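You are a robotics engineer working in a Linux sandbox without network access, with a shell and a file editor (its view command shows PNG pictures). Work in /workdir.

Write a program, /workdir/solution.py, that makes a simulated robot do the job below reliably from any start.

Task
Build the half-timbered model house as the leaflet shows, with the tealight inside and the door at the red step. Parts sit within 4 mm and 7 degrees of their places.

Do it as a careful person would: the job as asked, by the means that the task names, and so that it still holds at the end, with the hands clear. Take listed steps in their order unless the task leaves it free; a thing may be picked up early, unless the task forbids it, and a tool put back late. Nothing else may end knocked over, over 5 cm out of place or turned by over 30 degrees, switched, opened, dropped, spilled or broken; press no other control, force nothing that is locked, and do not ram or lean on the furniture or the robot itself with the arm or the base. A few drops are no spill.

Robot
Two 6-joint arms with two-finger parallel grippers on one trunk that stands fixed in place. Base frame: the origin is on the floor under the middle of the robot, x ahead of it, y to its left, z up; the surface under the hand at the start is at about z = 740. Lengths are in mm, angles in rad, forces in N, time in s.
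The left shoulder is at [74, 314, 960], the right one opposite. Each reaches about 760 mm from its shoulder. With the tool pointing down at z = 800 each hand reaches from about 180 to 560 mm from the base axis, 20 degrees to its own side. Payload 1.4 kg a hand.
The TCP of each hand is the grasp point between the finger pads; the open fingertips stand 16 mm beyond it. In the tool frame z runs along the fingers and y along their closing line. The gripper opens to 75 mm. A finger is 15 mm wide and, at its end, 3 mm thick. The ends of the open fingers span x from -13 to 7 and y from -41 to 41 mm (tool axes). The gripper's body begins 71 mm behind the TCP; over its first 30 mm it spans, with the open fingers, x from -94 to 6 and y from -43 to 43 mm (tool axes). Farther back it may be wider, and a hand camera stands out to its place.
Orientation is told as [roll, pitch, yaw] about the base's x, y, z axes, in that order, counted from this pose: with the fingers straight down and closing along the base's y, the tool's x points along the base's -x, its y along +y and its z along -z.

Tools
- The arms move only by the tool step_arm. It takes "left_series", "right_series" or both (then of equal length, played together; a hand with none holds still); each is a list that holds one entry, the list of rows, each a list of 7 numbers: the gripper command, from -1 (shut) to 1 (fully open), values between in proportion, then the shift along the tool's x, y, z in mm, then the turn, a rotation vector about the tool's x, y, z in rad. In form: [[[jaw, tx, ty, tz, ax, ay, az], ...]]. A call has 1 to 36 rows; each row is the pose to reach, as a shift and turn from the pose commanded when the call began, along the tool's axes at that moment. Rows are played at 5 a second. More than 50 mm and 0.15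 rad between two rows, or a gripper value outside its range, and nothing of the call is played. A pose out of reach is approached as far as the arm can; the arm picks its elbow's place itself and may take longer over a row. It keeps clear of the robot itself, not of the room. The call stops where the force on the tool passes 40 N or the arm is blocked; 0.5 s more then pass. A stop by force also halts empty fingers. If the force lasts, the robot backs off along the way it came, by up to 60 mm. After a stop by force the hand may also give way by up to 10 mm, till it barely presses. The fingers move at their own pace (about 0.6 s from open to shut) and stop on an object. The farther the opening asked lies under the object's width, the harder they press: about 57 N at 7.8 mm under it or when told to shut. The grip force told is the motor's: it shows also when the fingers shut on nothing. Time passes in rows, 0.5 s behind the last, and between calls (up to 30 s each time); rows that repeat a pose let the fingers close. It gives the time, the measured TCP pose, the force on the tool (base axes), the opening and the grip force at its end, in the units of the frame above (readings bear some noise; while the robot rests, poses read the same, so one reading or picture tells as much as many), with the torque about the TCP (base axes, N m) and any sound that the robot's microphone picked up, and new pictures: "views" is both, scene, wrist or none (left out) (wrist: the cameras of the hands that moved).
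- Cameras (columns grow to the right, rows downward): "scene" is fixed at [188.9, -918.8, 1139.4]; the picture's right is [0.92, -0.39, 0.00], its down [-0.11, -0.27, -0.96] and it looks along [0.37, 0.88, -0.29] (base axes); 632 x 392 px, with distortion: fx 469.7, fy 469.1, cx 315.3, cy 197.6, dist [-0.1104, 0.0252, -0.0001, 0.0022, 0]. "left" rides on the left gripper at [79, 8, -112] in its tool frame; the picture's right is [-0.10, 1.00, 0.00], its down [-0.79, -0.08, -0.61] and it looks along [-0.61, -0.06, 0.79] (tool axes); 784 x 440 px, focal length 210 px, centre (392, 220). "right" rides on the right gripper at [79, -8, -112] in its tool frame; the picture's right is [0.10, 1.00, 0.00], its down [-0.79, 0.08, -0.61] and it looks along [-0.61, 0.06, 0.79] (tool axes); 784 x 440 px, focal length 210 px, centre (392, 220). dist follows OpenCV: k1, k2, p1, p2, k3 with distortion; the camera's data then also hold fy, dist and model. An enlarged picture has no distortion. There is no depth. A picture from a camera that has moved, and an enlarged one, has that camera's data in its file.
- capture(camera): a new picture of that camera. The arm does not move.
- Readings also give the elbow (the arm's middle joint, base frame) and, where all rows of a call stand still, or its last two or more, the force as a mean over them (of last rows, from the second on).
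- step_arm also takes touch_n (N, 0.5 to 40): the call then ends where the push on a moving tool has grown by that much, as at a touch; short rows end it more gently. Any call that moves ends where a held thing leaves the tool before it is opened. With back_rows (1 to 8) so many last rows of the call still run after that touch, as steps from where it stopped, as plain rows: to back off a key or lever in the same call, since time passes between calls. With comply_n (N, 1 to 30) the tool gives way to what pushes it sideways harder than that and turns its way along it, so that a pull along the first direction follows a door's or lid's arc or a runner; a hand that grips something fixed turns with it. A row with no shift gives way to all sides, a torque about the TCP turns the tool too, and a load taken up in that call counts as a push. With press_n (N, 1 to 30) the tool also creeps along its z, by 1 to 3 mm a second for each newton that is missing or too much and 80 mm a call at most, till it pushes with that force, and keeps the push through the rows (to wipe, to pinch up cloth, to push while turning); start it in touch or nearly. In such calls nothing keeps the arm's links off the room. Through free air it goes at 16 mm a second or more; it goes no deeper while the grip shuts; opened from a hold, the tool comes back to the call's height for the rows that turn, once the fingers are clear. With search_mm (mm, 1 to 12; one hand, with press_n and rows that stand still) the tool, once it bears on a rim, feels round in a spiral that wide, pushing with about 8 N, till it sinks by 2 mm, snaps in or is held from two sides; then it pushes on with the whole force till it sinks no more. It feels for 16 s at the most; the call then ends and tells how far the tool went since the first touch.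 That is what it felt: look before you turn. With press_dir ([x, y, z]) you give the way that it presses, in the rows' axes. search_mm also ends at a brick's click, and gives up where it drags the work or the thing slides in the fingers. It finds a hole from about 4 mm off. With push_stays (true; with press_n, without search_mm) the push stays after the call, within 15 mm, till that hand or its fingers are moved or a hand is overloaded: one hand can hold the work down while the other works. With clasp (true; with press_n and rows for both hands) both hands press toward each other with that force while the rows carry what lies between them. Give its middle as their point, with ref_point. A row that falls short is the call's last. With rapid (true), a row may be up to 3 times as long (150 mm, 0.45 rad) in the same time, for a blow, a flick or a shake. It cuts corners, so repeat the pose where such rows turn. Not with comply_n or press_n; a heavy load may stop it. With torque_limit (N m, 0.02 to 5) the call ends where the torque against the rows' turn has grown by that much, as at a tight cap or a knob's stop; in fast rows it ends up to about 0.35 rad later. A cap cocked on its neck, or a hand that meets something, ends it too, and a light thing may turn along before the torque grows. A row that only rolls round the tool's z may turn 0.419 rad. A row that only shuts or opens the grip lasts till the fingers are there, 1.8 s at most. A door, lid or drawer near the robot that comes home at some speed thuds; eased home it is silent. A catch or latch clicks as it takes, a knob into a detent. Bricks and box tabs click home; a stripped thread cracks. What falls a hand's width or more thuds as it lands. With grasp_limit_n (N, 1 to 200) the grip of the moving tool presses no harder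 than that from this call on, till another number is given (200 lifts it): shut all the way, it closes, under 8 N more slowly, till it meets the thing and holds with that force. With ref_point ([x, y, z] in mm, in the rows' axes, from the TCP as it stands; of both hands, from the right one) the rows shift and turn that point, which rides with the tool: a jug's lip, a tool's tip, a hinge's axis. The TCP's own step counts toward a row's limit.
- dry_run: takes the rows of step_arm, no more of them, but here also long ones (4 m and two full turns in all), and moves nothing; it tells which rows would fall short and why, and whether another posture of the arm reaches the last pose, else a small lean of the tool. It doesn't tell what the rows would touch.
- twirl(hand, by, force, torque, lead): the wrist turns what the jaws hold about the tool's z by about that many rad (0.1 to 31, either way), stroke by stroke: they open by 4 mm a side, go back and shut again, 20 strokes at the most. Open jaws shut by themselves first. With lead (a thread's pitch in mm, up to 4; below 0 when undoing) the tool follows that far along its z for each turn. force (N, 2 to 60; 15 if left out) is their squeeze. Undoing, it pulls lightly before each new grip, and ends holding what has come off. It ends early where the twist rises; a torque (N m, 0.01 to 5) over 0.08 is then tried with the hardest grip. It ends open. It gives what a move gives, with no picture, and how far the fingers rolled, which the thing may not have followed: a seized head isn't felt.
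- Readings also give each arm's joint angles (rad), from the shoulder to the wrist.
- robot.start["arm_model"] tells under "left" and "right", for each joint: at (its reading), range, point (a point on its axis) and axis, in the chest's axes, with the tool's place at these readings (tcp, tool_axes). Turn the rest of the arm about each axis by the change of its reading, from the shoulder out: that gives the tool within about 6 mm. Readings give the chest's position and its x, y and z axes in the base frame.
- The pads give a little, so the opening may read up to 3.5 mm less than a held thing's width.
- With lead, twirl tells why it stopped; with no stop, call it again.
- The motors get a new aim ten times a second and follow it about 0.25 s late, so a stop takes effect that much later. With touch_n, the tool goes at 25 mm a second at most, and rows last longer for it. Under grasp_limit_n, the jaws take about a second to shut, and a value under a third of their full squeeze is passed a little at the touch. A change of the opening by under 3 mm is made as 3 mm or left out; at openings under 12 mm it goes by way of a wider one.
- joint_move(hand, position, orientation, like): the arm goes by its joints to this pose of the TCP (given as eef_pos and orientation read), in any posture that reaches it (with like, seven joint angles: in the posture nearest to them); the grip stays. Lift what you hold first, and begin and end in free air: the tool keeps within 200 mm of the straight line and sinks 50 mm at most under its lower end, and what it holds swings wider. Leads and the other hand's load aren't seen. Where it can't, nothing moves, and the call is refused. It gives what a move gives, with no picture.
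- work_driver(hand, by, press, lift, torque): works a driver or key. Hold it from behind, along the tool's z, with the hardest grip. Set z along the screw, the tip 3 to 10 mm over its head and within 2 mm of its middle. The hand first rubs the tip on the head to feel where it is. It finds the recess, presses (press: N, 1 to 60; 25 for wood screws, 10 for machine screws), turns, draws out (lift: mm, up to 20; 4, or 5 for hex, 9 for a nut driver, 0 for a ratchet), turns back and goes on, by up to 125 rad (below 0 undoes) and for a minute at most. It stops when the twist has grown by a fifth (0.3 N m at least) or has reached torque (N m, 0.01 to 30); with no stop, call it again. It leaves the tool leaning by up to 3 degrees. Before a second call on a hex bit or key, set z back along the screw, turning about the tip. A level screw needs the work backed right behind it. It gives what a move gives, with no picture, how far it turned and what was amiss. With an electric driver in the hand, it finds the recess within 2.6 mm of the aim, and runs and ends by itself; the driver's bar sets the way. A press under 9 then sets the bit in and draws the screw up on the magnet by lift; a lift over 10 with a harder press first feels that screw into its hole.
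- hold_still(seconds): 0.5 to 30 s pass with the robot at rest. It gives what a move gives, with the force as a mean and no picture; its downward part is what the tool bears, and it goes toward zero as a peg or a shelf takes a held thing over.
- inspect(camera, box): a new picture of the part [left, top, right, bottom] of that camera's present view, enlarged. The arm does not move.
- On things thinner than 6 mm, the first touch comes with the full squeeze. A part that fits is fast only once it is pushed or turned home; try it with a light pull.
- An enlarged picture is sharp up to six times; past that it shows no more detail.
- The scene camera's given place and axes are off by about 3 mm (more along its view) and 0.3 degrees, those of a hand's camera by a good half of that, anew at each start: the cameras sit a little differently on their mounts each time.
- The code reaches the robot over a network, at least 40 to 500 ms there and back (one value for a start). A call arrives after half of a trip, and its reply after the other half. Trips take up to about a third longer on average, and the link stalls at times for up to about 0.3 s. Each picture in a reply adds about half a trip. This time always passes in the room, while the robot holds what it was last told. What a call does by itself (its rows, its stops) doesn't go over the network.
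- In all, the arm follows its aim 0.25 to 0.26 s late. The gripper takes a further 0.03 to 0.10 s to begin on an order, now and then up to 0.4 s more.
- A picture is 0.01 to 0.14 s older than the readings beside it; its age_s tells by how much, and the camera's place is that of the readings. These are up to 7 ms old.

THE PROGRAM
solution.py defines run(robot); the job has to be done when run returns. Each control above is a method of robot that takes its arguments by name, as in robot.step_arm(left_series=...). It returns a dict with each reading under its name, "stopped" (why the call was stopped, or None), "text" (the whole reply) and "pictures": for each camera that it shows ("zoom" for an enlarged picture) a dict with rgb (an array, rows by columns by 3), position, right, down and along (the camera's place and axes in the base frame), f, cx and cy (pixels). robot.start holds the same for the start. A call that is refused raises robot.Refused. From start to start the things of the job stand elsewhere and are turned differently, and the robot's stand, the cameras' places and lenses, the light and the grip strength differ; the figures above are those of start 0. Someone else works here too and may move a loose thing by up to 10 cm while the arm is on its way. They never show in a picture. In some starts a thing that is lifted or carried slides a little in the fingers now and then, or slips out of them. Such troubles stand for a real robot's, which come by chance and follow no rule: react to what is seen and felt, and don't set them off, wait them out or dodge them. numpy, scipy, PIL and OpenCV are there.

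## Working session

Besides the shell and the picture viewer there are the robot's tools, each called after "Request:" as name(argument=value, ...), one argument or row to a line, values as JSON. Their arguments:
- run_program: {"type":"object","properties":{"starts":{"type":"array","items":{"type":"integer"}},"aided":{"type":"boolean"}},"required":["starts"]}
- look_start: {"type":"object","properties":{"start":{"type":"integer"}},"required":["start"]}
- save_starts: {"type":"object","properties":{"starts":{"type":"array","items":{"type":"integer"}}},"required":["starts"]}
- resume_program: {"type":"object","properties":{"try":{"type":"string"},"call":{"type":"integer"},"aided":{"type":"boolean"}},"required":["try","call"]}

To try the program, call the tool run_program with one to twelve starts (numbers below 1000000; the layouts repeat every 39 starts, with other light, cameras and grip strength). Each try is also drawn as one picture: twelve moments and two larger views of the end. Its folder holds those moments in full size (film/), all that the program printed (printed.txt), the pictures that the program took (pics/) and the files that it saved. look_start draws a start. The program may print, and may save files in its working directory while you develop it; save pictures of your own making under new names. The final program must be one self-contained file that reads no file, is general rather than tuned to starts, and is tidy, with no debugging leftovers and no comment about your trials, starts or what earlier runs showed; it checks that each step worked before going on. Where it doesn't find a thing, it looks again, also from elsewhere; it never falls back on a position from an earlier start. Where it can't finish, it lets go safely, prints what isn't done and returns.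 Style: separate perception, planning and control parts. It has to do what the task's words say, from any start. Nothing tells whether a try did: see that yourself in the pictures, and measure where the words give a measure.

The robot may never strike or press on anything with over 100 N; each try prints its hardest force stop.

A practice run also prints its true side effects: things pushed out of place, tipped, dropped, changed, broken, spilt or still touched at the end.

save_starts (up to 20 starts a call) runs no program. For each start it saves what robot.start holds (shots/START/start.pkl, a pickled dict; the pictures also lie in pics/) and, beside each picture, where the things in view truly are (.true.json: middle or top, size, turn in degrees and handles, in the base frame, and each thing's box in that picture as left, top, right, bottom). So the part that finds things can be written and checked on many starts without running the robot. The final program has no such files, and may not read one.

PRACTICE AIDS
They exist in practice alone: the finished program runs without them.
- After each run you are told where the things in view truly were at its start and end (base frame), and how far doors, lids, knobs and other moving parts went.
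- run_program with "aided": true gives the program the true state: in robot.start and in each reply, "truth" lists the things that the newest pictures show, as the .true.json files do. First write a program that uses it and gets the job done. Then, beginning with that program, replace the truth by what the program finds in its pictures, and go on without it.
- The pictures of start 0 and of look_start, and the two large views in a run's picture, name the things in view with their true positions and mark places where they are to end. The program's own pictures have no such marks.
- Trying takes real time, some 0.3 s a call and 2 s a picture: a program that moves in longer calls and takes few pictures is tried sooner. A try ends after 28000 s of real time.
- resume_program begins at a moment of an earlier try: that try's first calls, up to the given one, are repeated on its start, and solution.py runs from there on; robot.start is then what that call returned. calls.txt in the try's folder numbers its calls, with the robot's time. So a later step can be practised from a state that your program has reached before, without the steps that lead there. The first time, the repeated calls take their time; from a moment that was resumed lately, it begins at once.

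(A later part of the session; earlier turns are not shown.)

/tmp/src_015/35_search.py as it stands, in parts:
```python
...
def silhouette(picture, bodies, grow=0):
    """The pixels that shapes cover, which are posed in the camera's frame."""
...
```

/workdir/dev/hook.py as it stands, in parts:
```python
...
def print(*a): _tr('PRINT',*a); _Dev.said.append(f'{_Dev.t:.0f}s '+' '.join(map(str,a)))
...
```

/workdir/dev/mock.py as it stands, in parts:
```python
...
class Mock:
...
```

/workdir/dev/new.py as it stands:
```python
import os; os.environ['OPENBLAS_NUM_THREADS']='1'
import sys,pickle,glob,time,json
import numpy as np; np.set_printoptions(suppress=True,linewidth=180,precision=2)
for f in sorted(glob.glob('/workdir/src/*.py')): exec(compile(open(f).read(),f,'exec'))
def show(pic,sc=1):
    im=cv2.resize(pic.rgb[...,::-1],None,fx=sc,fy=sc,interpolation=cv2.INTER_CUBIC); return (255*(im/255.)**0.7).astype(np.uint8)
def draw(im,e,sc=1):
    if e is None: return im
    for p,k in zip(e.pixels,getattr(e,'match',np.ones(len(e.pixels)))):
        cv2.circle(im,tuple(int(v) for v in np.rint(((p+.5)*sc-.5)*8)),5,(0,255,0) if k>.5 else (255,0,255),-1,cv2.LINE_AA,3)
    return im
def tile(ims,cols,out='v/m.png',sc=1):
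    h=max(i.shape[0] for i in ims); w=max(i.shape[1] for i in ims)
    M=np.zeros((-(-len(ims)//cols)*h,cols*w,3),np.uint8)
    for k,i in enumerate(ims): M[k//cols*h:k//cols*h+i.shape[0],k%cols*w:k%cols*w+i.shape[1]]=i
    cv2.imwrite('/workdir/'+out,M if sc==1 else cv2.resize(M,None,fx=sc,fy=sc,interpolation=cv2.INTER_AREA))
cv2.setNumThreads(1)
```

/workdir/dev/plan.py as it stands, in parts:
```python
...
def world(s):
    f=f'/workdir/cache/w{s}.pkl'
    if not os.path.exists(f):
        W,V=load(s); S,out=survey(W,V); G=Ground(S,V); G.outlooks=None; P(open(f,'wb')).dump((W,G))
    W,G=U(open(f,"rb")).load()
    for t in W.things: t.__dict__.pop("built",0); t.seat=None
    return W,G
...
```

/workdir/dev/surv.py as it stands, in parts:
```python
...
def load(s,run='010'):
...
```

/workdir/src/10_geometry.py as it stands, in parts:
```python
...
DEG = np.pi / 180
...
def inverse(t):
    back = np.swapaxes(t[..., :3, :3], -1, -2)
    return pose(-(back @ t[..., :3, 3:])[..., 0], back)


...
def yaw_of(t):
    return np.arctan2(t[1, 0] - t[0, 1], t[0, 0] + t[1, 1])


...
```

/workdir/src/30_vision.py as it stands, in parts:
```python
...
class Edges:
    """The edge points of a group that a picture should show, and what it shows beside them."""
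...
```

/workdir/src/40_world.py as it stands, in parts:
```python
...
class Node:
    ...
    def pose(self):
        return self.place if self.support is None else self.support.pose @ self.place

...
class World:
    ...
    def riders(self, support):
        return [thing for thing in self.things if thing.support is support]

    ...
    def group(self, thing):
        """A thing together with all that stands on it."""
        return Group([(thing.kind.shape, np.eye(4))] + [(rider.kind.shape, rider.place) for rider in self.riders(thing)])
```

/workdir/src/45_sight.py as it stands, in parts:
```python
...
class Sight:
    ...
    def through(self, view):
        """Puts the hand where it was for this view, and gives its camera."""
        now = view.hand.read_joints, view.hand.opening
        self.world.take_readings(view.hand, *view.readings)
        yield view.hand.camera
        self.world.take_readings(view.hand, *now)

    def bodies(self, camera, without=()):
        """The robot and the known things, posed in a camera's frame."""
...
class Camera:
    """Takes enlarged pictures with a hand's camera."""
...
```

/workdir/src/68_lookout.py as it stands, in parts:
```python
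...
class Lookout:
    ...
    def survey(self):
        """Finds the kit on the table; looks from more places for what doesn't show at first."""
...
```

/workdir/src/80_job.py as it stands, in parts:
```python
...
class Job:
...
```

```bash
class Lookout:
    def __init__(self, crew):
        self.crew, self.world, self.cameras, self.sight = crew, crew.world, crew.cameras, Sight(crew.world)
        for kind in LOOSE_KINDS:
            thing = self.world.add_thing(kind, None, UNSEEN, ON_TABLE)
            for racked, place in RACKED.get(kind, ()):
                self.world.add_thing(racked, thing, place, IN_RACK)

    def survey(self):
        """Finds the kit on the table; looks from more places for what doesn't show at first."""
        planner, views = self.crew.planner, []
        for lean, reach, height in SURVEY_POSES:
            for hand, arm in self.crew.arms.items():
                tool = pose(arm_base(hand.side) * [1, 1, 0] + (reach, 0, height), rot_y(-lean) @ FINGERS_DOWN)
                arm.travel([hand.joints, joints_for(tool, hand.side)])
                views.append(self.cameras[hand].wide_view())
                planner.waiting[hand] = hand.joints
        missing = [thing for thing in self.world.things if thing.support is None and not self.sight.find(views, thing)]
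        planner.ground = Ground(self.sight, views)
        for spot in LOOK_SPOTS:
            if missing and (view := self.view_from_afar(np.array(spot))):
                views.append(view)
                missing = [thing for thing in missing if not self.sight.find([view], thing)]
                planner.ground = Ground(self.sight, views)

    def view_from_afar(self, spot, turn=0):
        """A view of the table round a spot, from a new place for each turn; None if no hand gets there."""
        hands = sorted(self.world.hands, key=lambda hand: hand.side * spot[1])
        for hand in hands[::-1] if turn % 2 else hands:
            room = self.crew.planner.room(hand)
            joints = viewpoint(room, self.crew.cover(hand), spot, 380, 50 * DEG, seed=turn)
            if joints is not None:
                self.crew.step_aside(self.crew.other(hand))
                self.crew.go_to(hand, joints)
                return self.view_round(hand, spot)
        return None

    def view_round(self, hand, spot):
        return self.cameras[hand].view_of(np.c_[circle(SEARCH_RADIUS, *spot[:2], 8), np.full(8, TABLE_Z + 20)], 0)

    def search(self, thing, rests=None):
        """Looks for a thing near where it was, and then all over the table."""
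        was = thing.pose[:3, 3]

        def near(spots):
            return np.linalg.norm(spots - was[:2], axis=1) < SEARCH_RADIUS

        looks = [(np.array(spot), 0, in_work_area) for spot in LOOK_SPOTS]
        if thing.known:
            if self.sight.find([self.view_round(hand, was) for hand in self.world.hands], thing, near, rests):
                return
            looks = [(np.r_[was[:2], TABLE_Z], turn, near) for turn in range(3)] + looks
        for spot, turn, allowed in looks:
            view = self.view_from_afar(spot, turn)
            if view and self.sight.find([view], thing, allowed, rests):
                return
        self.world.reset(thing, None, UNSEEN, ON_TABLE)

    def locate(self, hand, thing, leeway=(10, 7 * DEG)):
        """Measures a thing that a hand works on; tells whether it is there, or None if it is hidden."""
        base = base_of(thing)
        view = self.cameras[hand].view_of(np.vstack([corners_of(thing), corners_of(base)]), 10 + leeway[0])
        there = self.sight.follow(view, base, sliding(base, *leeway))
        if there and base is not thing:
            self.sight.follow(view, thing, least=0.3)
        return there

    def sight_work(self, hand, thing, goal, close):
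        """Measures a held part against the place where it goes, with both cameras."""
        support, corners = goal.support, thing.kind.hull.corners
        foot = corners[corners[:, 2] < 20]
        points = np.vstack([apply(thing.pose, foot if close else corners), apply(goal.pose @ pose((0, 0, goal.depth)), foot)])
        view = self.cameras[hand].view_of(points if close or support is None else np.vstack([points, corners_of(support)]),
                                          35 if close else 10)
        if support is not None and self.sight.follow(view, support, sliding(support, 8, 5 * DEG)) is False and not close:
            raise Moved(support)
        found = self.sight_part(view, thing, goal, between_pads(thing, 4, 8 * DEG))
        if not found:
            found = self.sight.follow(view, thing, between_pads(thing, 9, 22 * DEG))
        if goal.final:
            view = self.cameras[self.crew.other(hand)].view_of(np.vstack([points, corners_of(support)]), 10)
            found = self.sight.follow(view, support) and self.sight_part(view, thing, goal) or found
        if found is False:
            raise Trouble(f"the {thing.kind.name} doesn't show in the hand")

    def sight_part(self, view, thing, goal, leeway=None):
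        for carrier in self.world.carriers(thing.kind) if goal.final else ():
            self.sight.follow(view, carrier)
        return self.sight.follow(view, thing, leeway)

    def confirm(self, hand, thing, goal):
        """Looks whether a part that was let go stands at its goal."""
        support = goal.support
        self.world.loosen(thing, spread([1.0] * 3, [1.5 * DEG] * 3))
        points = np.vstack([corners_of(thing), corners_of(support)])
        view = self.cameras[hand].view_of(points)
        self.sight.follow(view, support, sliding(support, 8, 5 * DEG))
        found = self.sight.follow(view, thing, spread([3] * 3, [5 * DEG] * 3))
        if goal.final:
            view = self.cameras[self.crew.other(hand)].view_of(points)
            found = self.sight.follow(view, support) and self.sight.follow(view, thing) or found
        if not found:
            raise Missing(thing)
        distance, angle = offset_between(thing.kind, thing.pose, goal.pose)
        if distance > 3.3 or angle > 6 * DEG:
            raise Trouble(f"the {thing.kind.name} stands {distance:.1f} mm and {angle / DEG:.0f} degrees off")
        self.world.absorb(thing, support, inverse(support.pose) @ self.world.seat_pose(thing.kind, goal), np.linalg.inv(SEATED))
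E
cat > src/70_skills.py <<'E'
# ======================================================================
# Control: shoving a thing, taking a part, and setting it into its place
# ======================================================================

GENTLE_GRIP, FULL_GRIP = 15, 200
DABS = 12


class Insertion:
    """Lowers a held part into its seat, dabbing until it finds the way in."""

    def __init__(self, crew, hand, thing, goal):
        self.world, self.arm, self.thing, self.goal = crew.world, crew.arms[hand], thing, goal
        self.way_in = np.r_[ENTRY_SHIFTS.get(thing.kind, (0, 0)), 0.0] if goal.final else np.zeros(3)
        self.aside, self.trim = self.way_in, np.zeros(3)  # in x, y and yaw: where it aims, and what the arm needs on top
        self.rng = np.random.default_rng(0)

    @property
    def offset(self):
        return inverse(self.world.seat_pose(self.thing.kind, self.goal)) @ self.thing.pose

    @property
    def height(self):
        return self.offset[2, 3]

    @property
    def foot(self):
        return apply(self.thing.place, (0, 0, self.thing.kind.hull.low[2]))

    def tool_at(self, height):
        x, y, yaw = self.aside + self.trim
        return self.world.seat_pose(self.thing.kind, self.goal) @ flat_pose(x, y, height, yaw) @ inverse(self.thing.place)

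    def hover(self, height, **options):
        self.arm.settle(self.tool_at(height), self.foot, **options)

    def lower(self, heights, force=0.0):
        forces = np.outer(np.linspace(0, force, len(heights)), -self.goal.pose[:3, 2])
        self.arm.press([self.tool_at(height) for height in heights], forces, self.foot)
        self.world.loosen(self.thing, between_pads(self.thing, 0.3, 0.4 * DEG))
        for touched in self.world.carriers(self.thing.kind):
            self.world.loosen(touched, spread(0.15, 0.15, 0, 0.15 * DEG, 0.15 * DEG, 0.1 * DEG))
        if self.goal.support is not None:
            self.world.loosen(self.goal.support, sliding(self.goal.support, 0.2, 0.1 * DEG))

    def dab(self, attempt):
        """Comes down lightly on the rim, a little elsewhere each time; tells whether the part went past it."""
        rim = self.goal.depth
        if attempt:
            miss = np.r_[self.offset[:2, 3], yaw_of(self.offset)] - self.aside
            self.trim = np.clip(self.trim - 0.4 * miss, (-2.5, -2.5, -0.03), (2.5, 2.5, 0.03))
            self.aside = self.way_in + self.rng.uniform(-1, 1, 3) * (1, 1, 0.008) * min(0.3 * (attempt - 1), 2.2)
        top, bottom = max(rim, min(self.height, rim + 2)) + 4, max(rim - 5, -1.5)
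        self.lower(np.r_[top, top, top, np.linspace(top, bottom, 9)[1:], bottom, bottom])
        return self.height < max(rim - 2.6, 1.8)

    def sink(self):
        """Follows the guides down; tells whether the part is near enough home to be let go."""
        stride, force = 6.0, 0.0
        while self.height > 1.5 and force < 4:
            before = self.height
            self.lower(np.linspace(before, max(before - stride, -1.5), 7)[1:], force)
            if self.height < before - min(0.3 * stride, 0.5 * before):
                stride = 16.0
            else:
                stride, force = 6.0, force + 1.5
        if self.height > min(0.35 * self.goal.depth + 0.5, 7):
            return False
        self.aside = self.aside - 1.2 * self.way_in
        self.lower(np.linspace(self.height, -1.5, 6), 1.5)
        return True


class Builder:
    def __init__(self, crew, lookout):
        self.crew, self.lookout, self.world, self.arms = crew, lookout, crew.world, crew.arms

    def check_place(self, hand, thing, must_show):
        before = thing.pose
        there = self.lookout.locate(hand, thing)
        if there is False or must_show and not there:
            raise Moved(base_of(thing))
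        distance, angle = offset_between(thing.kind, thing.pose, before)
        if distance > 14 or angle > 10 * DEG:
            raise Trouble(f"the {base_of(thing).kind.name} stands elsewhere now")

    def reach_for(self, hand, thing, station, approach):
        """Brings the tool to a pose that is given in a thing's frame."""
        arm, way = self.arms[hand], approach.corners[-1]
        self.crew.step_aside(self.crew.other(hand))
        self.crew.go_to(hand, joints_for(shifted(thing.pose @ station, way), hand.side), approach.opening)
        self.check_place(hand, thing, True)
        above = shifted(thing.pose @ station, way)
        with self.crew.way_out(hand, above):
            arm.glide(above, shifted(thing.pose @ station, unit(way) * 6))
            self.check_place(hand, thing, False)
            arm.settle(thing.pose @ station, within=2.0, tries=2)

    def shove(self, shove):
        """Pushes a thing over the table with the shut fingers, and looks where it has got to."""
        hand, thing, arm = shove.hand, shove.thing, self.arms[shove.hand]
        self.reach_for(hand, thing, shove.tools[0], shove.approach)
        first, heavy = thing.pose, thing.kind is PLINTH
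        tools = first @ shove.tools
        with contextlib.suppress(Trouble):
            arm.push(tools, shove.tip, 2.5 if shove.on_top else 0.9 * thing.kind.weight, 3.0 if heavy or shove.on_top else 0.7)
        arm.relax()
        start, end, tip = (apply(tool, shove.tip) for tool in (tools[0], tools[-1], hand.pose))
        share = np.clip((tip - start) @ (end - start) / ((end - start) @ (end - start)), 0, 1.3)
        self.world.reset(thing, None, first @ blend(np.eye(4), shove.path[-1], share), sliding(thing, 4, 4 * DEG) + FLAT)
        apart = shifted(hand.pose, 3 * UP + SHOVE_GAP * unit((tools[-2] - tools[-1])[:3, 3]) * (not shove.on_top))
        arm.glide(apart, shifted(apart, shove.retreat.corners[-1]))
        if not self.lookout.locate(hand, thing, (12, 14 * DEG)):
            raise Moved(thing)

    def take(self, thing, taking):
        """Grips a part and lifts it into free air."""
        hand, arm = taking.hand, self.arms[taking.hand]
        self.reach_for(hand, thing, taking.station, taking.approach)
        arm.set_jaw(0, grasp_limit_n=GENTLE_GRIP if thing.kind is TEALIGHT else FULL_GRIP)
        if not max(taking.width - 5.5, 1.0) < hand.opening < taking.width + 3:
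            arm.set_jaw(taking.approach.opening)
            arm.glide(shifted(hand.pose, taking.approach.corners[-1]))
            self.world.loosen(base_of(thing), sliding(base_of(thing), 4, 4 * DEG))
            raise Trouble(f"the fingers missed the {thing.kind.name}")
        if thing.support is not None:
            self.world.loosen(thing.support, sliding(thing.support, 1.0, 0.5 * DEG))
        self.world.hand_over(thing, hand)
        self.centre_in_hand(thing, taking)
        self.gripped = hand.opening
        arm.glide(*(shifted(hand.pose, corner) for corner in taking.lift.corners))
        self.check_grip(hand)

    def centre_in_hand(self, thing, taking):
        """The closing fingers have centred the part and set it square between them."""
        slack = gap(taking.grip, taking.station)[1] > 1e-3
        if slack:
            thing.place = inverse(taking.grip) @ taking.station @ thing.place
        self.world.loosen(thing, between_pads(thing, 2.5 if slack else 0.7, (4 if slack else 1) * DEG, 5, 5 * DEG))
        information = np.linalg.inv(between_pads(thing, 300, 3, 0.3, 0.5 * DEG))
        self.world.absorb(thing, taking.hand, inverse(taking.grip), information)

    def check_grip(self, hand):
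        if hand.opening < max(self.gripped - 5.0, 1.0):
            raise Dropped(f"the {self.crew.held(hand).kind.name} has left the fingers")

    def set_down(self, thing, setting):
        """Carries a held part to its goal and lets it go there."""
        hand, goal, arm = setting.hand, setting.goal, self.arms[setting.hand]
        self.crew.step_aside(self.crew.other(hand))
        self.crew.go_to(hand, joints_for(shifted(goal.pose @ inverse(thing.place), setting.entry.corners[-1]), hand.side))
        self.check_grip(hand)
        self.lookout.sight_work(hand, thing, goal, False)
        with self.crew.way_out(hand, *(shifted(goal.pose @ inverse(thing.place), corner) for corner in setting.entry.corners)):
            self.insert(hand, thing, goal, setting.entry)
        arm.relax()
        arm.set_jaw(setting.retreat.opening)
        self.world.hand_over(thing, goal.support)
        arm.glide(shifted(hand.pose, setting.retreat.corners[-1]))
        if goal.support is None:
            place = flat_pose(*thing.pose[:2, 3], goal.pose[2, 3], yaw_of(thing.pose))
            self.world.reset(thing, None, place, sliding(thing, 2, 2 * DEG) + FLAT)
        else:
            self.lookout.confirm(hand, thing, goal)
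            thing.seat = goal if goal.final else None

    def insert(self, hand, thing, goal, entry):
        insertion = Insertion(self.crew, hand, thing, goal)
        if goal.depth > 50:
            self.arms[hand].settle(shifted(insertion.tool_at(0), entry.corners[-1]), insertion.foot, 1.5)
        insertion.hover(goal.depth + 2 * ENTRY_GAP, tries=1)
        if goal.support is None:
            return insertion.lower(np.linspace(4, -1.5, 7), 1.0)
        for attempt in range(DABS):
            self.lookout.sight_work(hand, thing, goal, True)
            self.check_grip(hand)
            if insertion.dab(attempt) and insertion.sink():
                return
            if insertion.height < goal.depth - 6:
                self.arms[hand].glide(insertion.tool_at(goal.depth + ENTRY_GAP))
        raise Trouble(f"the {thing.kind.name} doesn't go into its place")
E
cat > src/80_job.py <<'E'
# ======================================================================
# The job: the leaflet's steps in their order, and what to do when one goes wrong
# ======================================================================

MOST_SITE_STEPS = 16
PATIENCE = 10  # so many steps in a row may pass without a part being built in


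class Job:
    def __init__(self, robot):
        self.crew = Crew(robot)
        self.world, self.planner = self.crew.world, self.crew.planner
        self.lookout = Lookout(self.crew)
        self.builder = Builder(self.crew, self.lookout)
        self.plinth = self.world.things[0]
        self.goals = [(kind, Goal(self.plinth, place, kind.depth, True)) for step in LEAFLET for kind, place in step]

    def open_goals(self):
        filled = [(thing.kind, thing.seat.place) for thing in self.world.things if thing.built]
        return [(kind, goal) for kind, goal in self.goals
                if not any(other is kind and gap(place, goal.place)[0] < 1 for other, place in filled)]

    def attempt(self, step, *arguments):
        """Does a step; after trouble, finds out where things are."""
        try:
            try:
                return step(*arguments)
            except Dropped as trouble:
                print(f"Setback: {trouble}.")
                self.find_dropped()
            except Missing as trouble:
                print(f"Setback: {trouble}.")
                self.lookout.search(trouble.thing)
        except Trouble as trouble:
            print(f"Setback: {trouble}.")
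        return None

    def find_dropped(self):
        for hand in self.world.hands:
            if thing := self.crew.held(hand):
                self.world.hand_over(thing, None)
                self.lookout.search(thing)

    def carry_out(self, move):
        if isinstance(move, Shove):
            self.builder.shove(move)
        else:
            self.builder.take(move.thing, move.taking)
            self.builder.set_down(move.thing, move.setting)

    def bring_plinth_near(self):
        for _ in range(MOST_SITE_STEPS):
            if not self.plinth.known or any(map(self.crew.held, self.world.hands)):
                break
            move, site = plan_site(self.planner, self.plinth)
            self.crew.choose_waiting(site)
            if move is None:
                break
            self.attempt(self.carry_out, move)

    def put_away(self, hand, goals):
        """Sets down a part that is still in a hand: at one of the goals, or else on a rest."""
        thing = self.crew.held(hand)
        setting = self.planner.setting_for(hand, thing, [each for goal in goals for each in goal.variants(thing.kind)])
        setting = setting or self.planner.setting_for(hand, thing, self.planner.rests_for(thing, self.planner.standing()))
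        if setting is None:
            raise Trouble(f"there is no way to set the {thing.kind.name} down")
        self.builder.set_down(thing, setting)

    def advance(self, kind, goals, idle):
        """Does the next move toward having a part of this kind built in."""
        for hand in self.world.hands:
            if self.crew.held(hand):
                return self.put_away(hand, goals if self.crew.held(hand).kind is kind and idle % 3 != 2 else [])
        things = [thing for thing in self.world.things if thing.kind is kind and not thing.built]
        for thing in [self.plinth] + things:
            if not thing.known:
                raise Missing(base_of(thing))
        transfer = self.planner.next_transfer(things, goals)
        if transfer is None or transfer.taking.cost > 5:
            fetches = (plan_fetch(self.planner, thing) for thing in (things if transfer is None else [transfer.thing]))
            transfer = next(filter(None, fetches), transfer)
        if transfer is None:
            raise Trouble(f"there is no way to build the {kind.name} in")
        self.carry_out(transfer)

    def build(self):
        idle, least = 0, len(self.goals)
        while (left := self.open_goals()) and idle < PATIENCE:
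            kind = left[0][0]
            self.attempt(self.advance, kind, [goal for each, goal in left if each is kind], idle)
            idle, least = (0, len(self.open_goals())) if len(self.open_goals()) < least else (idle + 1, least)

    def finish(self):
        for hand in self.world.hands:
            if self.crew.held(hand):
                self.attempt(self.put_away, hand, [])
        for hand in self.world.hands:
            self.attempt(self.crew.step_aside, hand)
        left = self.open_goals()
        print("Not built in: " + ", ".join(kind.name for kind, _ in left) + "." if left else "The house is built.")


def run(robot):
    cv2.setNumThreads(1)
    job = Job(robot)
    job.lookout.survey()
    job.bring_plinth_near()
    job.build()
    job.finish()
E
python3 - <<'E'
exec(open('/workdir/dev/ed.py').read())
edit('src/60_control.py',('''    """A part has left the fingers."""
''','''    """A part has left the fingers."""


class Missing(Trouble):
    def __init__(self, thing):
        super().__init__(f"the {thing.kind.name} isn't where it was")
        self.thing = thing
'''))
import re
for f in ('68_lookout','70_skills'):
    p='/workdir/src/%s.py'%f; s=open(p).read().replace('raise Moved(','raise Missing('); open(p,'w').write(s)
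edit('src/55_plan.py',('''    def __init__(self, world, ground):
        self.world, self.ground = world, ground
''','''    def __init__(self, world):
        self.world, self.ground = world, None
'''),('''        best = (np.inf, None, None, None)
        for i, j in matched:
            transfer = best_transfer(pairs[i][j], limit=best[0])
            if transfer.cost < best[0]:
                best = transfer.cost, things[i], goals[j], transfer
            if best[0] < 2 * REGRASP_COST:
                return best[1:]
        for i, j in matched:
            cost, transfer = self.regrasp(things[i], takings[i], goals[j], best[0])
            if cost < best[0]:
                return things[i], goals[j], transfer
        return best[1:]
''','''        best = Transfer()
        for i, j in matched:
            transfer = best_transfer(pairs[i][j], limit=best.cost)
            if transfer.cost < best.cost:
                best, transfer.thing = transfer, things[i]
            if best.cost < 2 * REGRASP_COST:
                return best
        for i, j in matched:
            cost, transfer = self.regrasp(things[i], takings[i], goals[j], best.cost)
            if cost < best.cost:
                transfer.thing = things[i]
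                return transfer
        return best if best.thing else None
'''),('"""Which of the like things to move next, toward which of the goals, and how."""','"""Which of the like things to move next, toward which of the goals, and how; None if there is no way."""'))
edit('dev/plan.py',("PL=Planner(W,G)","PL=Planner(W); PL.ground=G"),("thing,goal,tr=PL.next_transfer(things,goals)","tr=PL.next_transfer(things,goals); thing=tr and tr.thing"),("thing.seat=st.goal; goals.remove(goal)","thing.seat=st.goal; goals=[g for g in goals if gap(g.place,st.goal.place)[0]>1]"))
swap('dev/hook.py',"_wrap(Arm,'play'",None,'''_wrap(Arm,'send',after=lambda r,a,*x,**k:_Dev.calls[-1].update(side=a.hand.name,command=joints_for(a.command,a.hand.side),read=a.hand.read_joints,true=a.hand.joints,sag=a.support))
def _fit(fit,s,v,t,cov=None):
    if _Dev.job.planner.ground is not None:
        _tr(f'    fit {t.kind.name} q{fit.quality:.2f} n{fit.count}',_tw(inverse(t.pose)@v.hand.camera.pose@fit.place),'' if cov is None else 'wide')
_wrap(Sight,'fit',after=_fit)
_wrap(Arm,'settle',after=lambda r,a,tool,point=(0,0,0),*x,**k:_tr('  settle miss',_v(apply(a.hand.pose,point)-apply(tool,point)),_v(rot_log(a.hand.pose[:3,:3]@tool[:3,:3].T)/DEG),'sag',_v(a.support)))
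def _pressed(r,a,tools,force,point=(0,0,0)):
    rep=_Dev.calls[-1]['reply']; _Dev.calls[-1]['press']=force
    if not _Dev.job.crew.held(a.hand): _tr('  push',_v(force[-1]),'miss',_v(apply(a.hand.pose,point)-apply(tools[-1],point)),_v(rot_log(a.hand.pose[:3,:3]@tools[-1][:3,:3].T)/DEG,0),'F',rep[a.hand.name+'_force'])
_wrap(Arm,'press',after=_pressed)
_wrap(Insertion,'lower',after=lambda r,i,h,f=0:_tr('  press',len(h),f'to {h[-1]:.1f} f{f}',_tw(i.offset),'aim',_v(i.aside[:2]),_v(i.trim[:2]),'w',i.arm.hand.opening))
_wrap(Arm,'set_jaw',after=lambda r,a,o,**k:_tr('  jaw',f'{o:.0f} ->',a.hand.opening,'grip',_Dev.calls[-1]['reply'].get(a.hand.name+'_grasp_force')))
_wrap(Arm,'glide',after=lambda r,a,*t,**k:_tr('  glide miss',_v(a.hand.pose[:3,3]-t[-1][:3,3]),'w',a.hand.opening))
_wrap(Arm,'travel',after=lambda r,a,c,*x,**k:_tr('  travel',a.hand.name,len(c),_v(a.hand.pose[:3,3],0),'w',a.hand.opening))
_wrap(Room,'route',after=lambda r,*a:r[1]>0 and _tr('  ROUTE DIP %.0f'%r[1]))
_wrap(Job,'__init__',after=lambda r,b,robot:setattr(_Dev,'job',b))
def _dump(name):
    j=_Dev.job; g=j.planner.ground; o,g.outlooks=g.outlooks,None
    with open(name,'wb') as f: _P(f).dump((j.world,g))
    g.outlooks=o
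def _surveyed(r,b):
    _tr('SURVEY',*[t.kind.name[:6]+_f(t.pose) for t in b.world.things if t.support is None]); _dump('world.pkl')
_wrap(Lookout,'survey',after=_surveyed)
_wrap(Lookout,'search',before=lambda l,t,*a:_tr('SEARCH',t.kind.name,_f(t.pose)),after=lambda r,l,t,*a:_tr('FOUND',t.kind.name,_f(t.pose),'up',_v(t.pose[2,:3])))
def _sh(b,s): _Dev.meant=s.thing.pose@s.path[-1]; _tr('SHOVE',s.thing.kind.name,s.hand.name,_f(s.thing.pose),'->',_f(_Dev.meant),f'lean {np.arccos(-s.tools[0][2,2])/DEG:.0f}','top' if s.on_top else '')
_wrap(Builder,'shove',before=_sh,after=lambda r,b,s:_tr('SHOVED',_f(s.thing.pose),'off',_v((s.thing.pose-_Dev.meant)[:2,3],0),'%.0f'%(yaw_of(inverse(_Dev.meant)@s.thing.pose)/DEG)))
_wrap(Builder,'take',before=lambda b,t,k:_tr('TAKE',t.kind.name,k.hand.name,_f(t.pose),f'cost {k.cost:.1f} lean {np.arccos(-(t.pose@k.station)[2,2])/DEG:.0f} slack {gap(k.grip,k.station)[1]/DEG:.0f}','grip',_v(apply(k.grip,(0,0,PAD))),f'cpu {_time.process_time():.0f}'))
_wrap(Builder,'set_down',before=lambda b,t,s:_tr('SET',t.kind.name,_f(s.goal.pose),f'cost {s.cost:.1f} lean {np.arccos(-(s.goal.pose@inverse(t.place))[2,2])/DEG:.0f}','' if s.goal.final else 'REST'),after=lambda r,b,t,s:_tr('DONE',t.kind.name,_tw(inverse(s.goal.pose)@t.pose)))
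_wrap(Lookout,'sight_work',after=lambda r,b,h,t,g,*a:_tr('  work',_tw(inverse(b.world.seat_pose(t.kind,g))@t.pose),'seat',_v((inverse(g.pose)@b.world.seat_pose(t.kind,g))[:2,3]),'sd',_v(np.sqrt(np.diag(b.world.doubt(t,g.support)))*[1,1,1,57,57,57],2)))
def _state(j,*a):
    """the state before each move, for resume_program"""
    _os.makedirs('state',exist_ok=True); g=j.planner.ground; g.outlooks=None
    arms={h.name:{k:v for k,v in vars(a).items() if k not in('robot','world','hand')} for h,a in j.crew.arms.items()}
    cams={h.name:(c.mount,c.full.f,c.full.centre,c.full.size) for h,c in j.crew.cameras.items()}
    with open(f'state/{_Dev.n:04d}.pkl','wb') as f: _P(f).dump((j.world,None if _Dev.ground_saved else g,j.planner.waiting,arms,cams))
    _Dev.ground_saved=True
_Dev.ground_saved=False
_wrap(Job,'attempt',before=_state)
_run=run
def run(robot):
    _Dev.out=open('trace.txt','w')
    try: _run(_Proxy(robot))
    except Exception: _tr(_tb.format_exc()); _Dev.said.append(_tb.format_exc()[-400:])
    finally:
        _pickle.dump(_Dev.calls,open('calls.pkl','wb'))
        _tr('END'); _bi.print(f'built {sum(t.built for t in _Dev.job.world.things)} t {_Dev.t:.0f} pics {_Dev.pics} cpu {_time.process_time():.0f}',' | '.join(_Dev.said).replace('Setback: the ','')[-330:])
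''')
edit('dev/mock.py',("r[n+'_force']=[0,0,0]","r[n+'_force']=[0,0,0]; r[n+'_joint angles']=[0]*7"),("def joint_move(s,hand,position,orientation):","def joint_move(s,hand,position,orientation,like=None):"),(" or ([((0,0,BOARD_Z+9),None,RING_WIDTH,0)] if t is s.plinth else [])",""),
("    m=Mock(n,dict(a.split('=') for a in sys.argv[2:] if '=' in a)); run(m)","""    m=Mock(n,dict(a.split('=') for a in sys.argv[2:] if '=' in a))
    _wrap(Builder,'shove',before=lambda b,s:setattr(m,'shoving',s))
    def _pushed(*a):
        t=min((t for t in m.things if t.kind is m.shoving.thing.kind),key=lambda t:gap(t.pose,m.shoving.thing.pose)[0]); t.place=t.place@twist_pose(pose_twist(m.shoving.path[-1])*(1+.1*m.rng.normal(size=6)))
    _wrap(Arm,'push',after=_pushed)
    run(m)"""))
E
./build.sh dev/hook.py; time python3 dev/mock.py 22; grep -v "^.\{12\}  " mock/22/trace.txt | cut -c1-150 | head -30
```

```text
built 14 t 1118 pics 218 cpu 121 sn't where it was. | 835s gable isn't where it was. | 875s gable isn't where it was. | 914s gable isn't where it was. | 954s gable isn't where it was. | 994s gable isn't where it was. | 1034s gable isn't where it was. | 1074s gable isn't where it was. | 1118s Not built in: gable, gable, ridge beam, roof half, roof half, chimney.
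truly on plinth: 14
  42.6 c29  SURVEY plinth(373,-100,740 y-35) panel (446,152,740 y-80) post r(359,345,740 y-21) timber(350,-339,740 y21) roof h(757,234,745 y-154) roof
  42.6 c29  SHOVE plinth right (373,-100,740 y-35) -> (313,-44,740 y-28) lean 0 
  72.6 c45  SHOVED (308,-40,740 y-28) off [-5 4] -1
  72.6 c45  SHOVE plinth right (308,-40,740 y-28) -> (332,-57,740 y-20) lean 0 
  97.8 c60  SHOVED (333,-57,740 y-21) off [1 -0] -1
  97.8 c60  TAKE tealight left (709,66,740 y-8) cost 2.0 lean 50 slack 0 grip [0.0 0.0 19.0] cpu 26
 115.6 c69  SET tealight (332,-57,764 y-51) cost 1.0 lean 50 
 133.8 c82  DONE tealight [0.1 -0.1 0.0][-0.1 0.0 -0.0]
 133.8 c82  TAKE corner post left (417,351,757 y-21) cost 0.1 lean 0 slack 0 grip [0.0 0.0 60.0] cpu 29
 147.0 c89  SET corner post (277,13,764 y-111) cost 0.2 lean 0 
 168.2 c103 DONE corner post [0.0 0.2 0.0][-0.0 -0.0 0.0]
 168.2 c103 TAKE corner post left (319,388,757 y-21) cost 0.3 lean 10 slack 0 grip [0.0 0.0 60.0] cpu 33
 181.4 c110 SET corner post (245,-71,764 y-21) cost 0.2 lean 10 
 203.2 c124 DONE corner post [0.1 -0.1 0.0][-0.0 0.0 0.0]
 203.2 c124 TAKE corner post left (301,340,757 y-111) cost 0.2 lean 10 slack 0 grip [0.0 0.0 60.0] cpu 37
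 216.8 c131 SET corner post (417,-40,764 y159) cost 0.2 lean 10 
 238.4 c145 DONE corner post [0.2 -0.1 -0.1][0.1 -0.2 -0.1]
 238.4 c145 TAKE corner post left (368,369,757 y-111) cost 0.5 lean 30 slack 0 grip [0.0 0.0 60.0] cpu 40
 251.6 c152 SET corner post (385,-124,764 y69) cost 0.2 lean 30 
 275.6 c167 DONE corner post [0.3 0.0 -0.1][0.1 -0.3 -0.1]
 275.6 c167 TAKE wall post left (398,302,757 y-111) cost 0.1 lean 0 slack 0 grip [0.0 0.0 60.0] cpu 45
 289.0 c174 SET wall post (347,-13,764 y159) cost 0.2 lean 0 
 310.0 c188 DONE wall post [-0.2 0.1 -0.1][0.1 -0.1 -0.2]
 310.0 c188 TAKE wall post left (349,321,757 y-21) cost 0.2 lean 10 slack 0 grip [0.0 0.0 60.0] cpu 50
 323.2 c195 SET wall post (315,-97,764 y-21) cost 0.1 lean 10 
 344.0 c209 DONE wall post [0.1 -0.0 0.0][0.0 0.0 0.0]
 344.0 c209 TAKE plaster panel left (436,205,744 y-80) cost 0.3 lean 20 slack 0 grip [0.0 0.0 62.0] cpu 56
 356.2 c216 SET plaster panel (312,0,764 y-21) cost 0.3 lean 20 
 389.6 c236 DONE plaster panel [0.1 -0.0 -0.0][0.0 0.1 0.1]
 389.6 c236 TAKE plaster panel left (455,98,744 y-80) cost 0.3 lean 20 slack 0 grip [0.0 0.0 62.0] cpu 60
real	2m1.052s
user	1m59.978s
sys	0m0.876s
```

```bash
cd /workdir && grep "SURVEY" mock/22/trace.txt; grep SURVEY runs/015_start22/trace.txt; grep -n "SEARCH" -A14 mock/22/trace.txt | head -40 | cut -c1-130
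```

```text
  42.6 c29  SURVEY plinth(373,-100,740 y-35) panel (446,152,740 y-80) post r(359,345,740 y-21) timber(350,-339,740 y21) roof h(757,234,745 y-154) roof h(671,-213,745 y-81) gable(329,-299,740 y111) gable(0,0,-5000 y0) ridge (590,15,746 y-107) chimne(0,0,-5000 y0) tealig(708,69,740 y-8)
  11.9 c10  SURVEY plinth(372,-100,740 y-35) panel (445,152,740 y-80) post r(358,346,740 y-21) timber(332,-380,740 y112) roof h(669,-213,746 y-81) roof h(756,233,746 y-154) gable(416,-530,740 y100) gable(610,-448,740 y164) ridge (589,14,746 y73) chimne(494,-330,740 y156) tealig(706,69,740 y-4)
763: 639.8 c377 SEARCH timber frame (349,-339,740 y22)
764- 639.8 c378   view left zoom 6.0
765- 639.8 c379   view right zoom 1.4
766- 644.2 c380   travel right 2 [227 -513 896] w 0.0
767- 644.2 c381   view right zoom 1.9
768- 647.4 c382   travel right 2 [318 -327 911] w 75.0
769- 651.6 c383   travel left 2 [352 -195 937] w 75.0
770- 651.6 c384   view left zoom 2.0
771- 651.6 c384     fit timber frame q0.79 n445 [-0.6 -1.0 0.4][0.0 0.0 -0.1] wide
772- 651.6 c384 FOUND timber frame (332,-381,740 y112) up [-0.0 0.0 1.0]
773- 651.6 c384 SHOVE timber frame right (332,-381,740 y112) -> (272,-418,740 y132) lean 10 
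774- 656.2 c385   travel left 2 [381 324 1038] w 75.0
775- 660.6 c386   travel right 3 [303 -348 789] w 0
776- 660.6 c387   view right zoom 1.6
777- 660.6 c387     fit timber frame q0.84 n478 [0.3 0.1 0.1][-0.0 -0.0 -0.0] 
--
846: 720.2 c424 SEARCH gable (0,0,-5000 y0)
847- 723.6 c425   travel right 2 [485 -242 930] w 38.0
848- 723.6 c426   view right zoom 2.3
849- 726.0 c427   travel right 2 [560 -193 966] w 38.0
850- 726.0 c428   view right zoom 2.4
851- 729.6 c429   travel right 3 [318 -327 911] w 75.0
852- 732.6 c430   travel left 2 [453 238 942] w 75.0
853- 732.6 c431   view left zoom 2.0
854- 736.6 c432   travel left 2 [469 395 973] w 75.0
855- 736.6 c433   view left zoom 2.3
856- 740.2 c434   travel left 2 [381 324 1038] w 75.0
857- 742.8 c435   travel right 2 [328 -548 935] w 75.0
858- 742.8 c436   view right zoom 2.1
859- 746.0 c437   travel right 2 [394 -267 964] w 75.0
860- 746.0 c438   view right zoom 2.3
--
869: 755.2 c443 SEARCH gable (0,0,-5000 y0)
870- 760.2 c444   travel left 2 [381 324 1038] w 75.0
871- 763.0 c445   travel right 2 [449 -364 967] w 75.0
872- 763.0 c446   view right zoom 2.4
873- 765.8 c447   travel right 3 [560 -193 966] w 75.0
874- 765.8 c448   view right zoom 2.4
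875- 769.4 c449   travel right 3 [318 -327 911] w 75.0
876- 772.4 c450   travel left 2 [452 238 942] w 75.0
```

```bash
cd /workdir && cat dev/surv.py | head -50; timeout 500 python3 dev/surv.py 0 1 2 3 2>&1 | cut -c1-250 | tail -20
```

```text
exec(open('/workdir/dev/new.py').read())
def load(s,run='010'):
    L=pickle.load(open(f'/workdir/runs/{run}_start{s}/log.pkl','rb'))
    W=World(); H={n:W.add_hand(n) for n in('left','right')}; V=[]
    for l in L:
        if l['kind']!='pic' or l['tag']!='zoom': continue
        h=H[l['side']]; T=pose(l['p'],l['R']); W.take_readings(h,joints_for(T,h.side),l['w'])
        v=View(Picture(l['pic']),h); V.append(v)
        if h.camera is None: h.camera=W.add_camera(h,inverse(T)@v.picture.told,spread([2]*3,[.2*DEG]*3))
    return W,V
def survey(W,V,verbose=False):
    S=Sight(W); out=[]
    for kind in (PLINTH,PANEL_RACK,POST_RACK,FRAME,ROOF,ROOF,GABLE,GABLE,RIDGE,CHIMNEY,TEALIGHT):
        t=W.add_thing(kind,None,pose((0,0,-5000)),ON_TABLE)
        for k,pl in RACKED.get(kind,[]): W.add_thing(k,t,pl,spread([.3]*3,[1*DEG]*3))
        t0=time.time(); ok=S.find(V,t); out.append((t,ok,time.time()-t0))
    return S,out
if __name__=='__main__':
  ims=[]; stats=[]
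  for s in map(int,sys.argv[1:]):
    W,V=load(s); S,out=survey(W,V); txt=''
    for t,ok,dt in out:
        best=0
        for v in V:
            with S.through(v): f=S.fit(v,t) if ok else None
            if f and f.quality>best and f.count>40: best=f.quality
        p=t.pose; txt+=f' {t.kind.name[:6]} {p[0,3]:.0f},{p[1,3]:.0f},{yaw_of(p)/DEG:.0f} q{best:.2f}|' if ok else f' **{t.kind.name} MISSING|'
    print(s,txt,f'{sum(o[2] for o in out):.1f}s')
    row=[]
    for v in V:
        im=show(v.picture)
        with S.through(v) as cam:
            for t,ok,dt in out:
                if ok: draw(im,Edges(v.picture,W.group(t),inverse(cam.pose)@t.pose,S.bodies(cam,[t]+W.riders(t))))
            px=np.random.default_rng(0).integers(0,[784,440],(40000,2))
            cs=[cast_scene(S.bodies(cam),v.picture.rays(px+d))[1] for d in((0,0),(1.5,0),(-1.5,0),(0,1.5),(0,-1.5))]
            k=(np.array(cs)==cs[0]).all(0)&(cs[0]>HAND)
            stats.append(np.c_[cs[0][k],tints_of(v.picture.logs[px[k,1],px[k,0]])-v.hand.tint])
        row.append(im[::-1,::-1])
    ims+=[row[2],row[3],row[0],row[1]]
  tile(ims[:8],2); A=np.vstack(stats)
  for c,n in enumerate(COLOURS):
    a=A[A[:,0]==c,1:]
    if len(a): print(n,len(a),np.median(a,0),(np.percentile(a,90,0)-np.percentile(a,10,0))/2.56)
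0  plinth 399,58,152 q0.78| panel  465,306,-100 q0.84| post r 407,480,2 q0.67| timber 451,-177,-105 q0.81| roof h 633,368,-90 q0.85| roof h 605,-206,-90 q0.84| gable 421,-349,-56 q0.82| gable 720,-410,91 q0.86| ridge  636,69,69 q0.81| chimne 642,-71,
1  plinth 470,72,-84 q0.67| panel  414,313,-95 q0.86| post r 413,502,-1 q0.71| timber 271,-121,-6 q0.75| roof h 563,-203,-88 q0.83| roof h 625,330,-65 q0.85| gable 391,-314,-90 q0.87| gable 755,-351,-113 q0.82| ridge  588,81,-92 q0.77| chimne 668,-49
2  plinth 448,61,-31 q0.68| panel  501,314,-86 q0.81| post r 490,492,-3 q0.68| timber 475,-201,-126 q0.78| roof h 673,353,-90 q0.84| roof h 637,-171,-90 q0.83| gable 728,-449,171 q0.87| gable 413,-391,74 q0.46| ridge  679,63,84 q0.76| chimne 508,-508
3  plinth 420,6,-84 q0.73| panel  498,240,-92 q0.76| post r 323,375,-16 q0.69| timber 418,-215,33 q0.83| roof h 609,-252,-85 q0.86| roof h 714,315,-158 q0.85| gable 390,-389,136 q0.83| gable 756,-402,-102 q0.91| ridge  586,-27,-84 q0.74| chimne 674,-
wood 38060 [ 0.37 -0.11  0.25] [0.02 0.03 0.34]
stone 8014 [ 0.2   0.14 -0.11] [0.02 0.03 0.3 ]
red 15646 [ 0.91 -0.01 -0.16] [0.04 0.04 0.16]
brass 360 [ 0.41 -0.49 -0.04] [0.05 0.17 0.39]
dark 845 [ 0.38 -0.1  -1.09] [0.09 0.14 0.51]
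timber 20133 [ 0.37  0.04 -0.53] [0.05 0.06 0.37]
plaster 3662 [0.19 0.13 0.56] [0.02 0.03 0.31]
brick 2424 [ 0.56 -0.03 -0.06] [0.05 0.04 0.28]
green 424 [-0.36 -0.1  -0.32] [0.07 0.02 0.15]
blue 161 [-0.24  0.71 -0.03] [0.06 0.04 0.05]
yellow 299 [ 0.3  -0.25  0.49] [0.03 0.09 0.21]
```

```bash
cd /workdir && cat > /tmp/sv.py <<'E'
exec(open('/workdir/dev/mock.py').read().split("if __name__=='__main__':\n    exec")[0])
m=Mock(22); j=Job(m); views=[]
f=Camera.view
def g(c,b): v=f(c,b); views.append(v); return v
Camera.view=g
LOOK_SPOTS=[]
j.lookout.survey(); S=j.lookout.sight; W=j.world; ims=[]
for v in views[1::2]:
    im=show(v.picture)
    with S.through(v) as cam:
        cov=silhouette(v.picture,S.bodies(cam,W.things),2); im[cov]=im[cov]//2+np.uint8([0,0,100])
        for t in W.things:
            if t.known and t.support is None: draw(im,Edges(v.picture,W.group(t),inverse(cam.pose)@t.pose,S.bodies(cam,[t]+W.riders(t))))
    ims.append(im)
W,V=load(2); S,out=survey(W,V)
for v in V:
    if v.hand.name!='right': continue
    im=show(v.picture)
    with S.through(v) as cam:
        cov=silhouette(v.picture,S.bodies(cam,W.things),2); im[cov]=im[cov]//2+np.uint8([0,0,100])
        for t in W.things:
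            if t.known and t.support is None: draw(im,Edges(v.picture,W.group(t),inverse(cam.pose)@t.pose,S.bodies(cam,[t]+W.riders(t))))
    ims.append(im)
tile(ims,2)
E
python3 /tmp/sv.py
```

```text
(no output)
```

View /workdir/v/m.png

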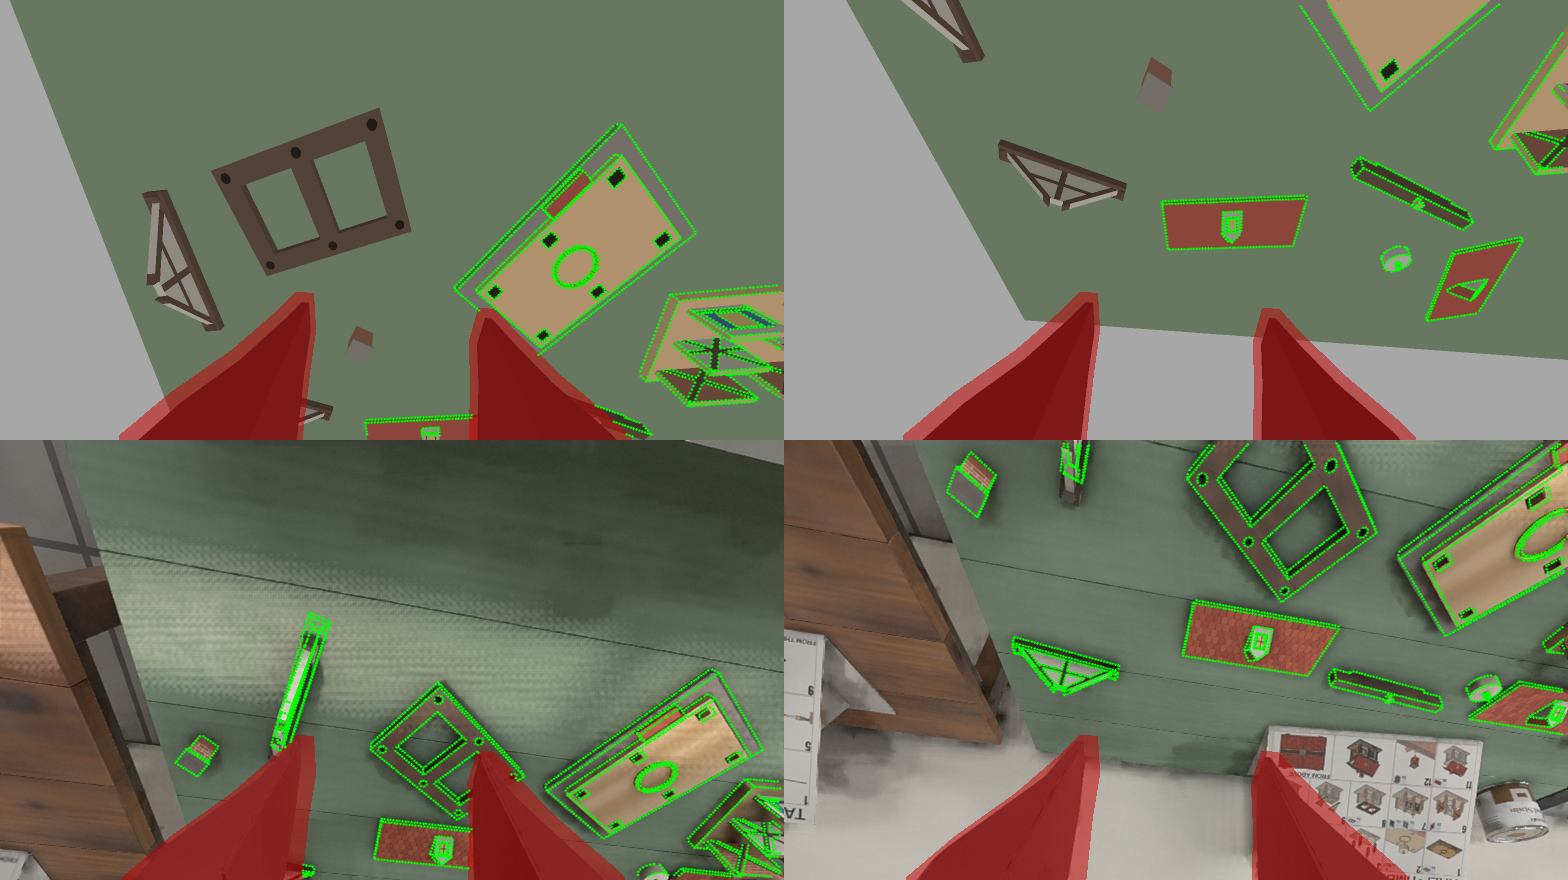

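```bash
cd /workdir && cat > /tmp/sv2.py <<'E'
exec(open('/tmp/sv.py').read().split("j.lookout.survey()")[0])
tc=Sight.try_candidate
def t2(s,v,t,p):
    r=tc(s,v,t,p); print(t.kind.name,v.hand.name,views.index(v),p[:2,3],'%.0f q%.2f n%d'%(yaw_of(p)/DEG,r.quality,r.count), (v.hand.camera.pose@r.place)[:3,3]); return r
Sight.try_candidate=t2
j.lookout.survey()
print([ (t.kind.name,t.pose[:2,3]) for t in m.things if t.support is None]); print(m.h['right'].errors/DEG); print(j.world.hands[1].errors/DEG, [h.tint for h in j.world.hands])
E
python3 /tmp/sv2.py | cut -c1-600
```

```text
plinth left 0 [ 358.89 -103.24] -40 q0.76 n603 [ 580.4  -103.47  879.32]
plinth left 0 [ 358.89 -103.24] 140 q0.69 n640 [ 580.37 -103.43  879.35]
panel rack left 0 [446.16 153.07] -80 q0.77 n448 [663.06 154.63 916.01]
post rack left 0 [361.62 346.5 ] 162 q0.72 n695 [581.29 346.64 873.3 ]
post rack left 0 [361.62 346.5 ] -18 q0.83 n651 [581.48 346.68 873.08]
timber frame left 2 [637.98  15.75] 74 q0.18 n420 [640.79  10.74 739.6 ]
timber frame left 2 [565.06  43.33] 72 q0.16 n448 [556.82  54.54 746.66]
roof half left 2 [754.63 234.11] -157 q0.82 n218 [756.61 233.81 745.03]
roof half left 2 [754.63 234.11] 23 q0.63 n220 [756.58 233.72 745.11]
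roof half left 2 [ 670.31 -212.55] -82 q0.84 n240 [ 670.05 -213.33  744.74]
roof half left 2 [ 670.31 -212.55] 98 q0.59 n246 [ 670.15 -213.46  744.76]
gable left 2 [594.13  28.13] -18 q0.15 n440 [597.62  31.55 740.59]
gable left 2 [582.57  -6.16] -13 q0.15 n437 [586.98  -8.81 739.97]
gable left 0 [577.17 -14.29] 179 q0.18 n189 [774.09 -10.05 973.84]
gable left 0 [ 599.35 -111.92] 25 q0.11 n214 [ 795.25 -114.8   984.27]
gable left 0 [ 632.25 -177.47] -175 q0.13 n107 [ 827.59 -174.7  1001.46]
gable left 2 [594.06  28.12] -18 q0.09 n374 [596.7   32.84 739.61]
gable left 2 [582.47  -6.14] -13 q0.15 n439 [586.95  -8.88 740.02]
gable left 0 [577.77 -12.3 ] 179 q0.18 n186 [773.97 -10.69 973.79]
gable left 0 [ 598.02 -104.5 ] 23 q0.08 n244 [792.56 -99.74 983.02]
gable left 0 [ 634.69 -187.95] -170 q0.27 n123 [ 830.76 -197.45 1002.46]
ridge beam left 2 [588.91  14.84] -107 q0.84 n216 [589.66  14.83 746.21]
chimney left 2 [674.25  87.48] 149 q0.24 n54 [685.74  78.29 740.08]
chimney left 2 [674.64  88.03] 178 q0.30 n60 [686.41  82.16 740.23]
chimney left 2 [675.46  95.71] 159 q0.28 n55 [689.33  85.08 740.09]
tealight left 2 [707.05  69.39] -8 q0.84 n60 [707.91  69.27 739.53]
[('plinth', array([371.81, -99.55])), ('panel rack', array([445.19, 151.64])), ('post rack', array([358.24, 345.51])), ('timber frame', array([ 332.45, -380.04])), ('roof half', array([ 669.08, -213.46])), ('roof half', array([755.59, 233.42])), ('gable', array([ 416.4 , -530.38])), ('gable', array([ 609.62, -447.98])), ('ridge beam', array([588.84,  14.13])), ('chimney', array([ 494.45, -330.2 ])), ('tealight', array([706.39,  69.18]))]
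[ 0.09  0.74 -0.22 -0.44  0.32  0.84  0.   -0.51  0.6   2.55 -0.03  0.    0.    0.    0.    0.    0.    0.  ]
[ 0.06  0.69 -0.2  -0.55  0.45  0.7   0.   -0.44  0.73  2.3  -0.    0.   -0.   -0.   -0.   -0.    0.    0.01] [array([-0.18, -0.26,  4.42], dtype=float32), array([ 0.29, -0.74,  4.28], dtype=float32)]
```

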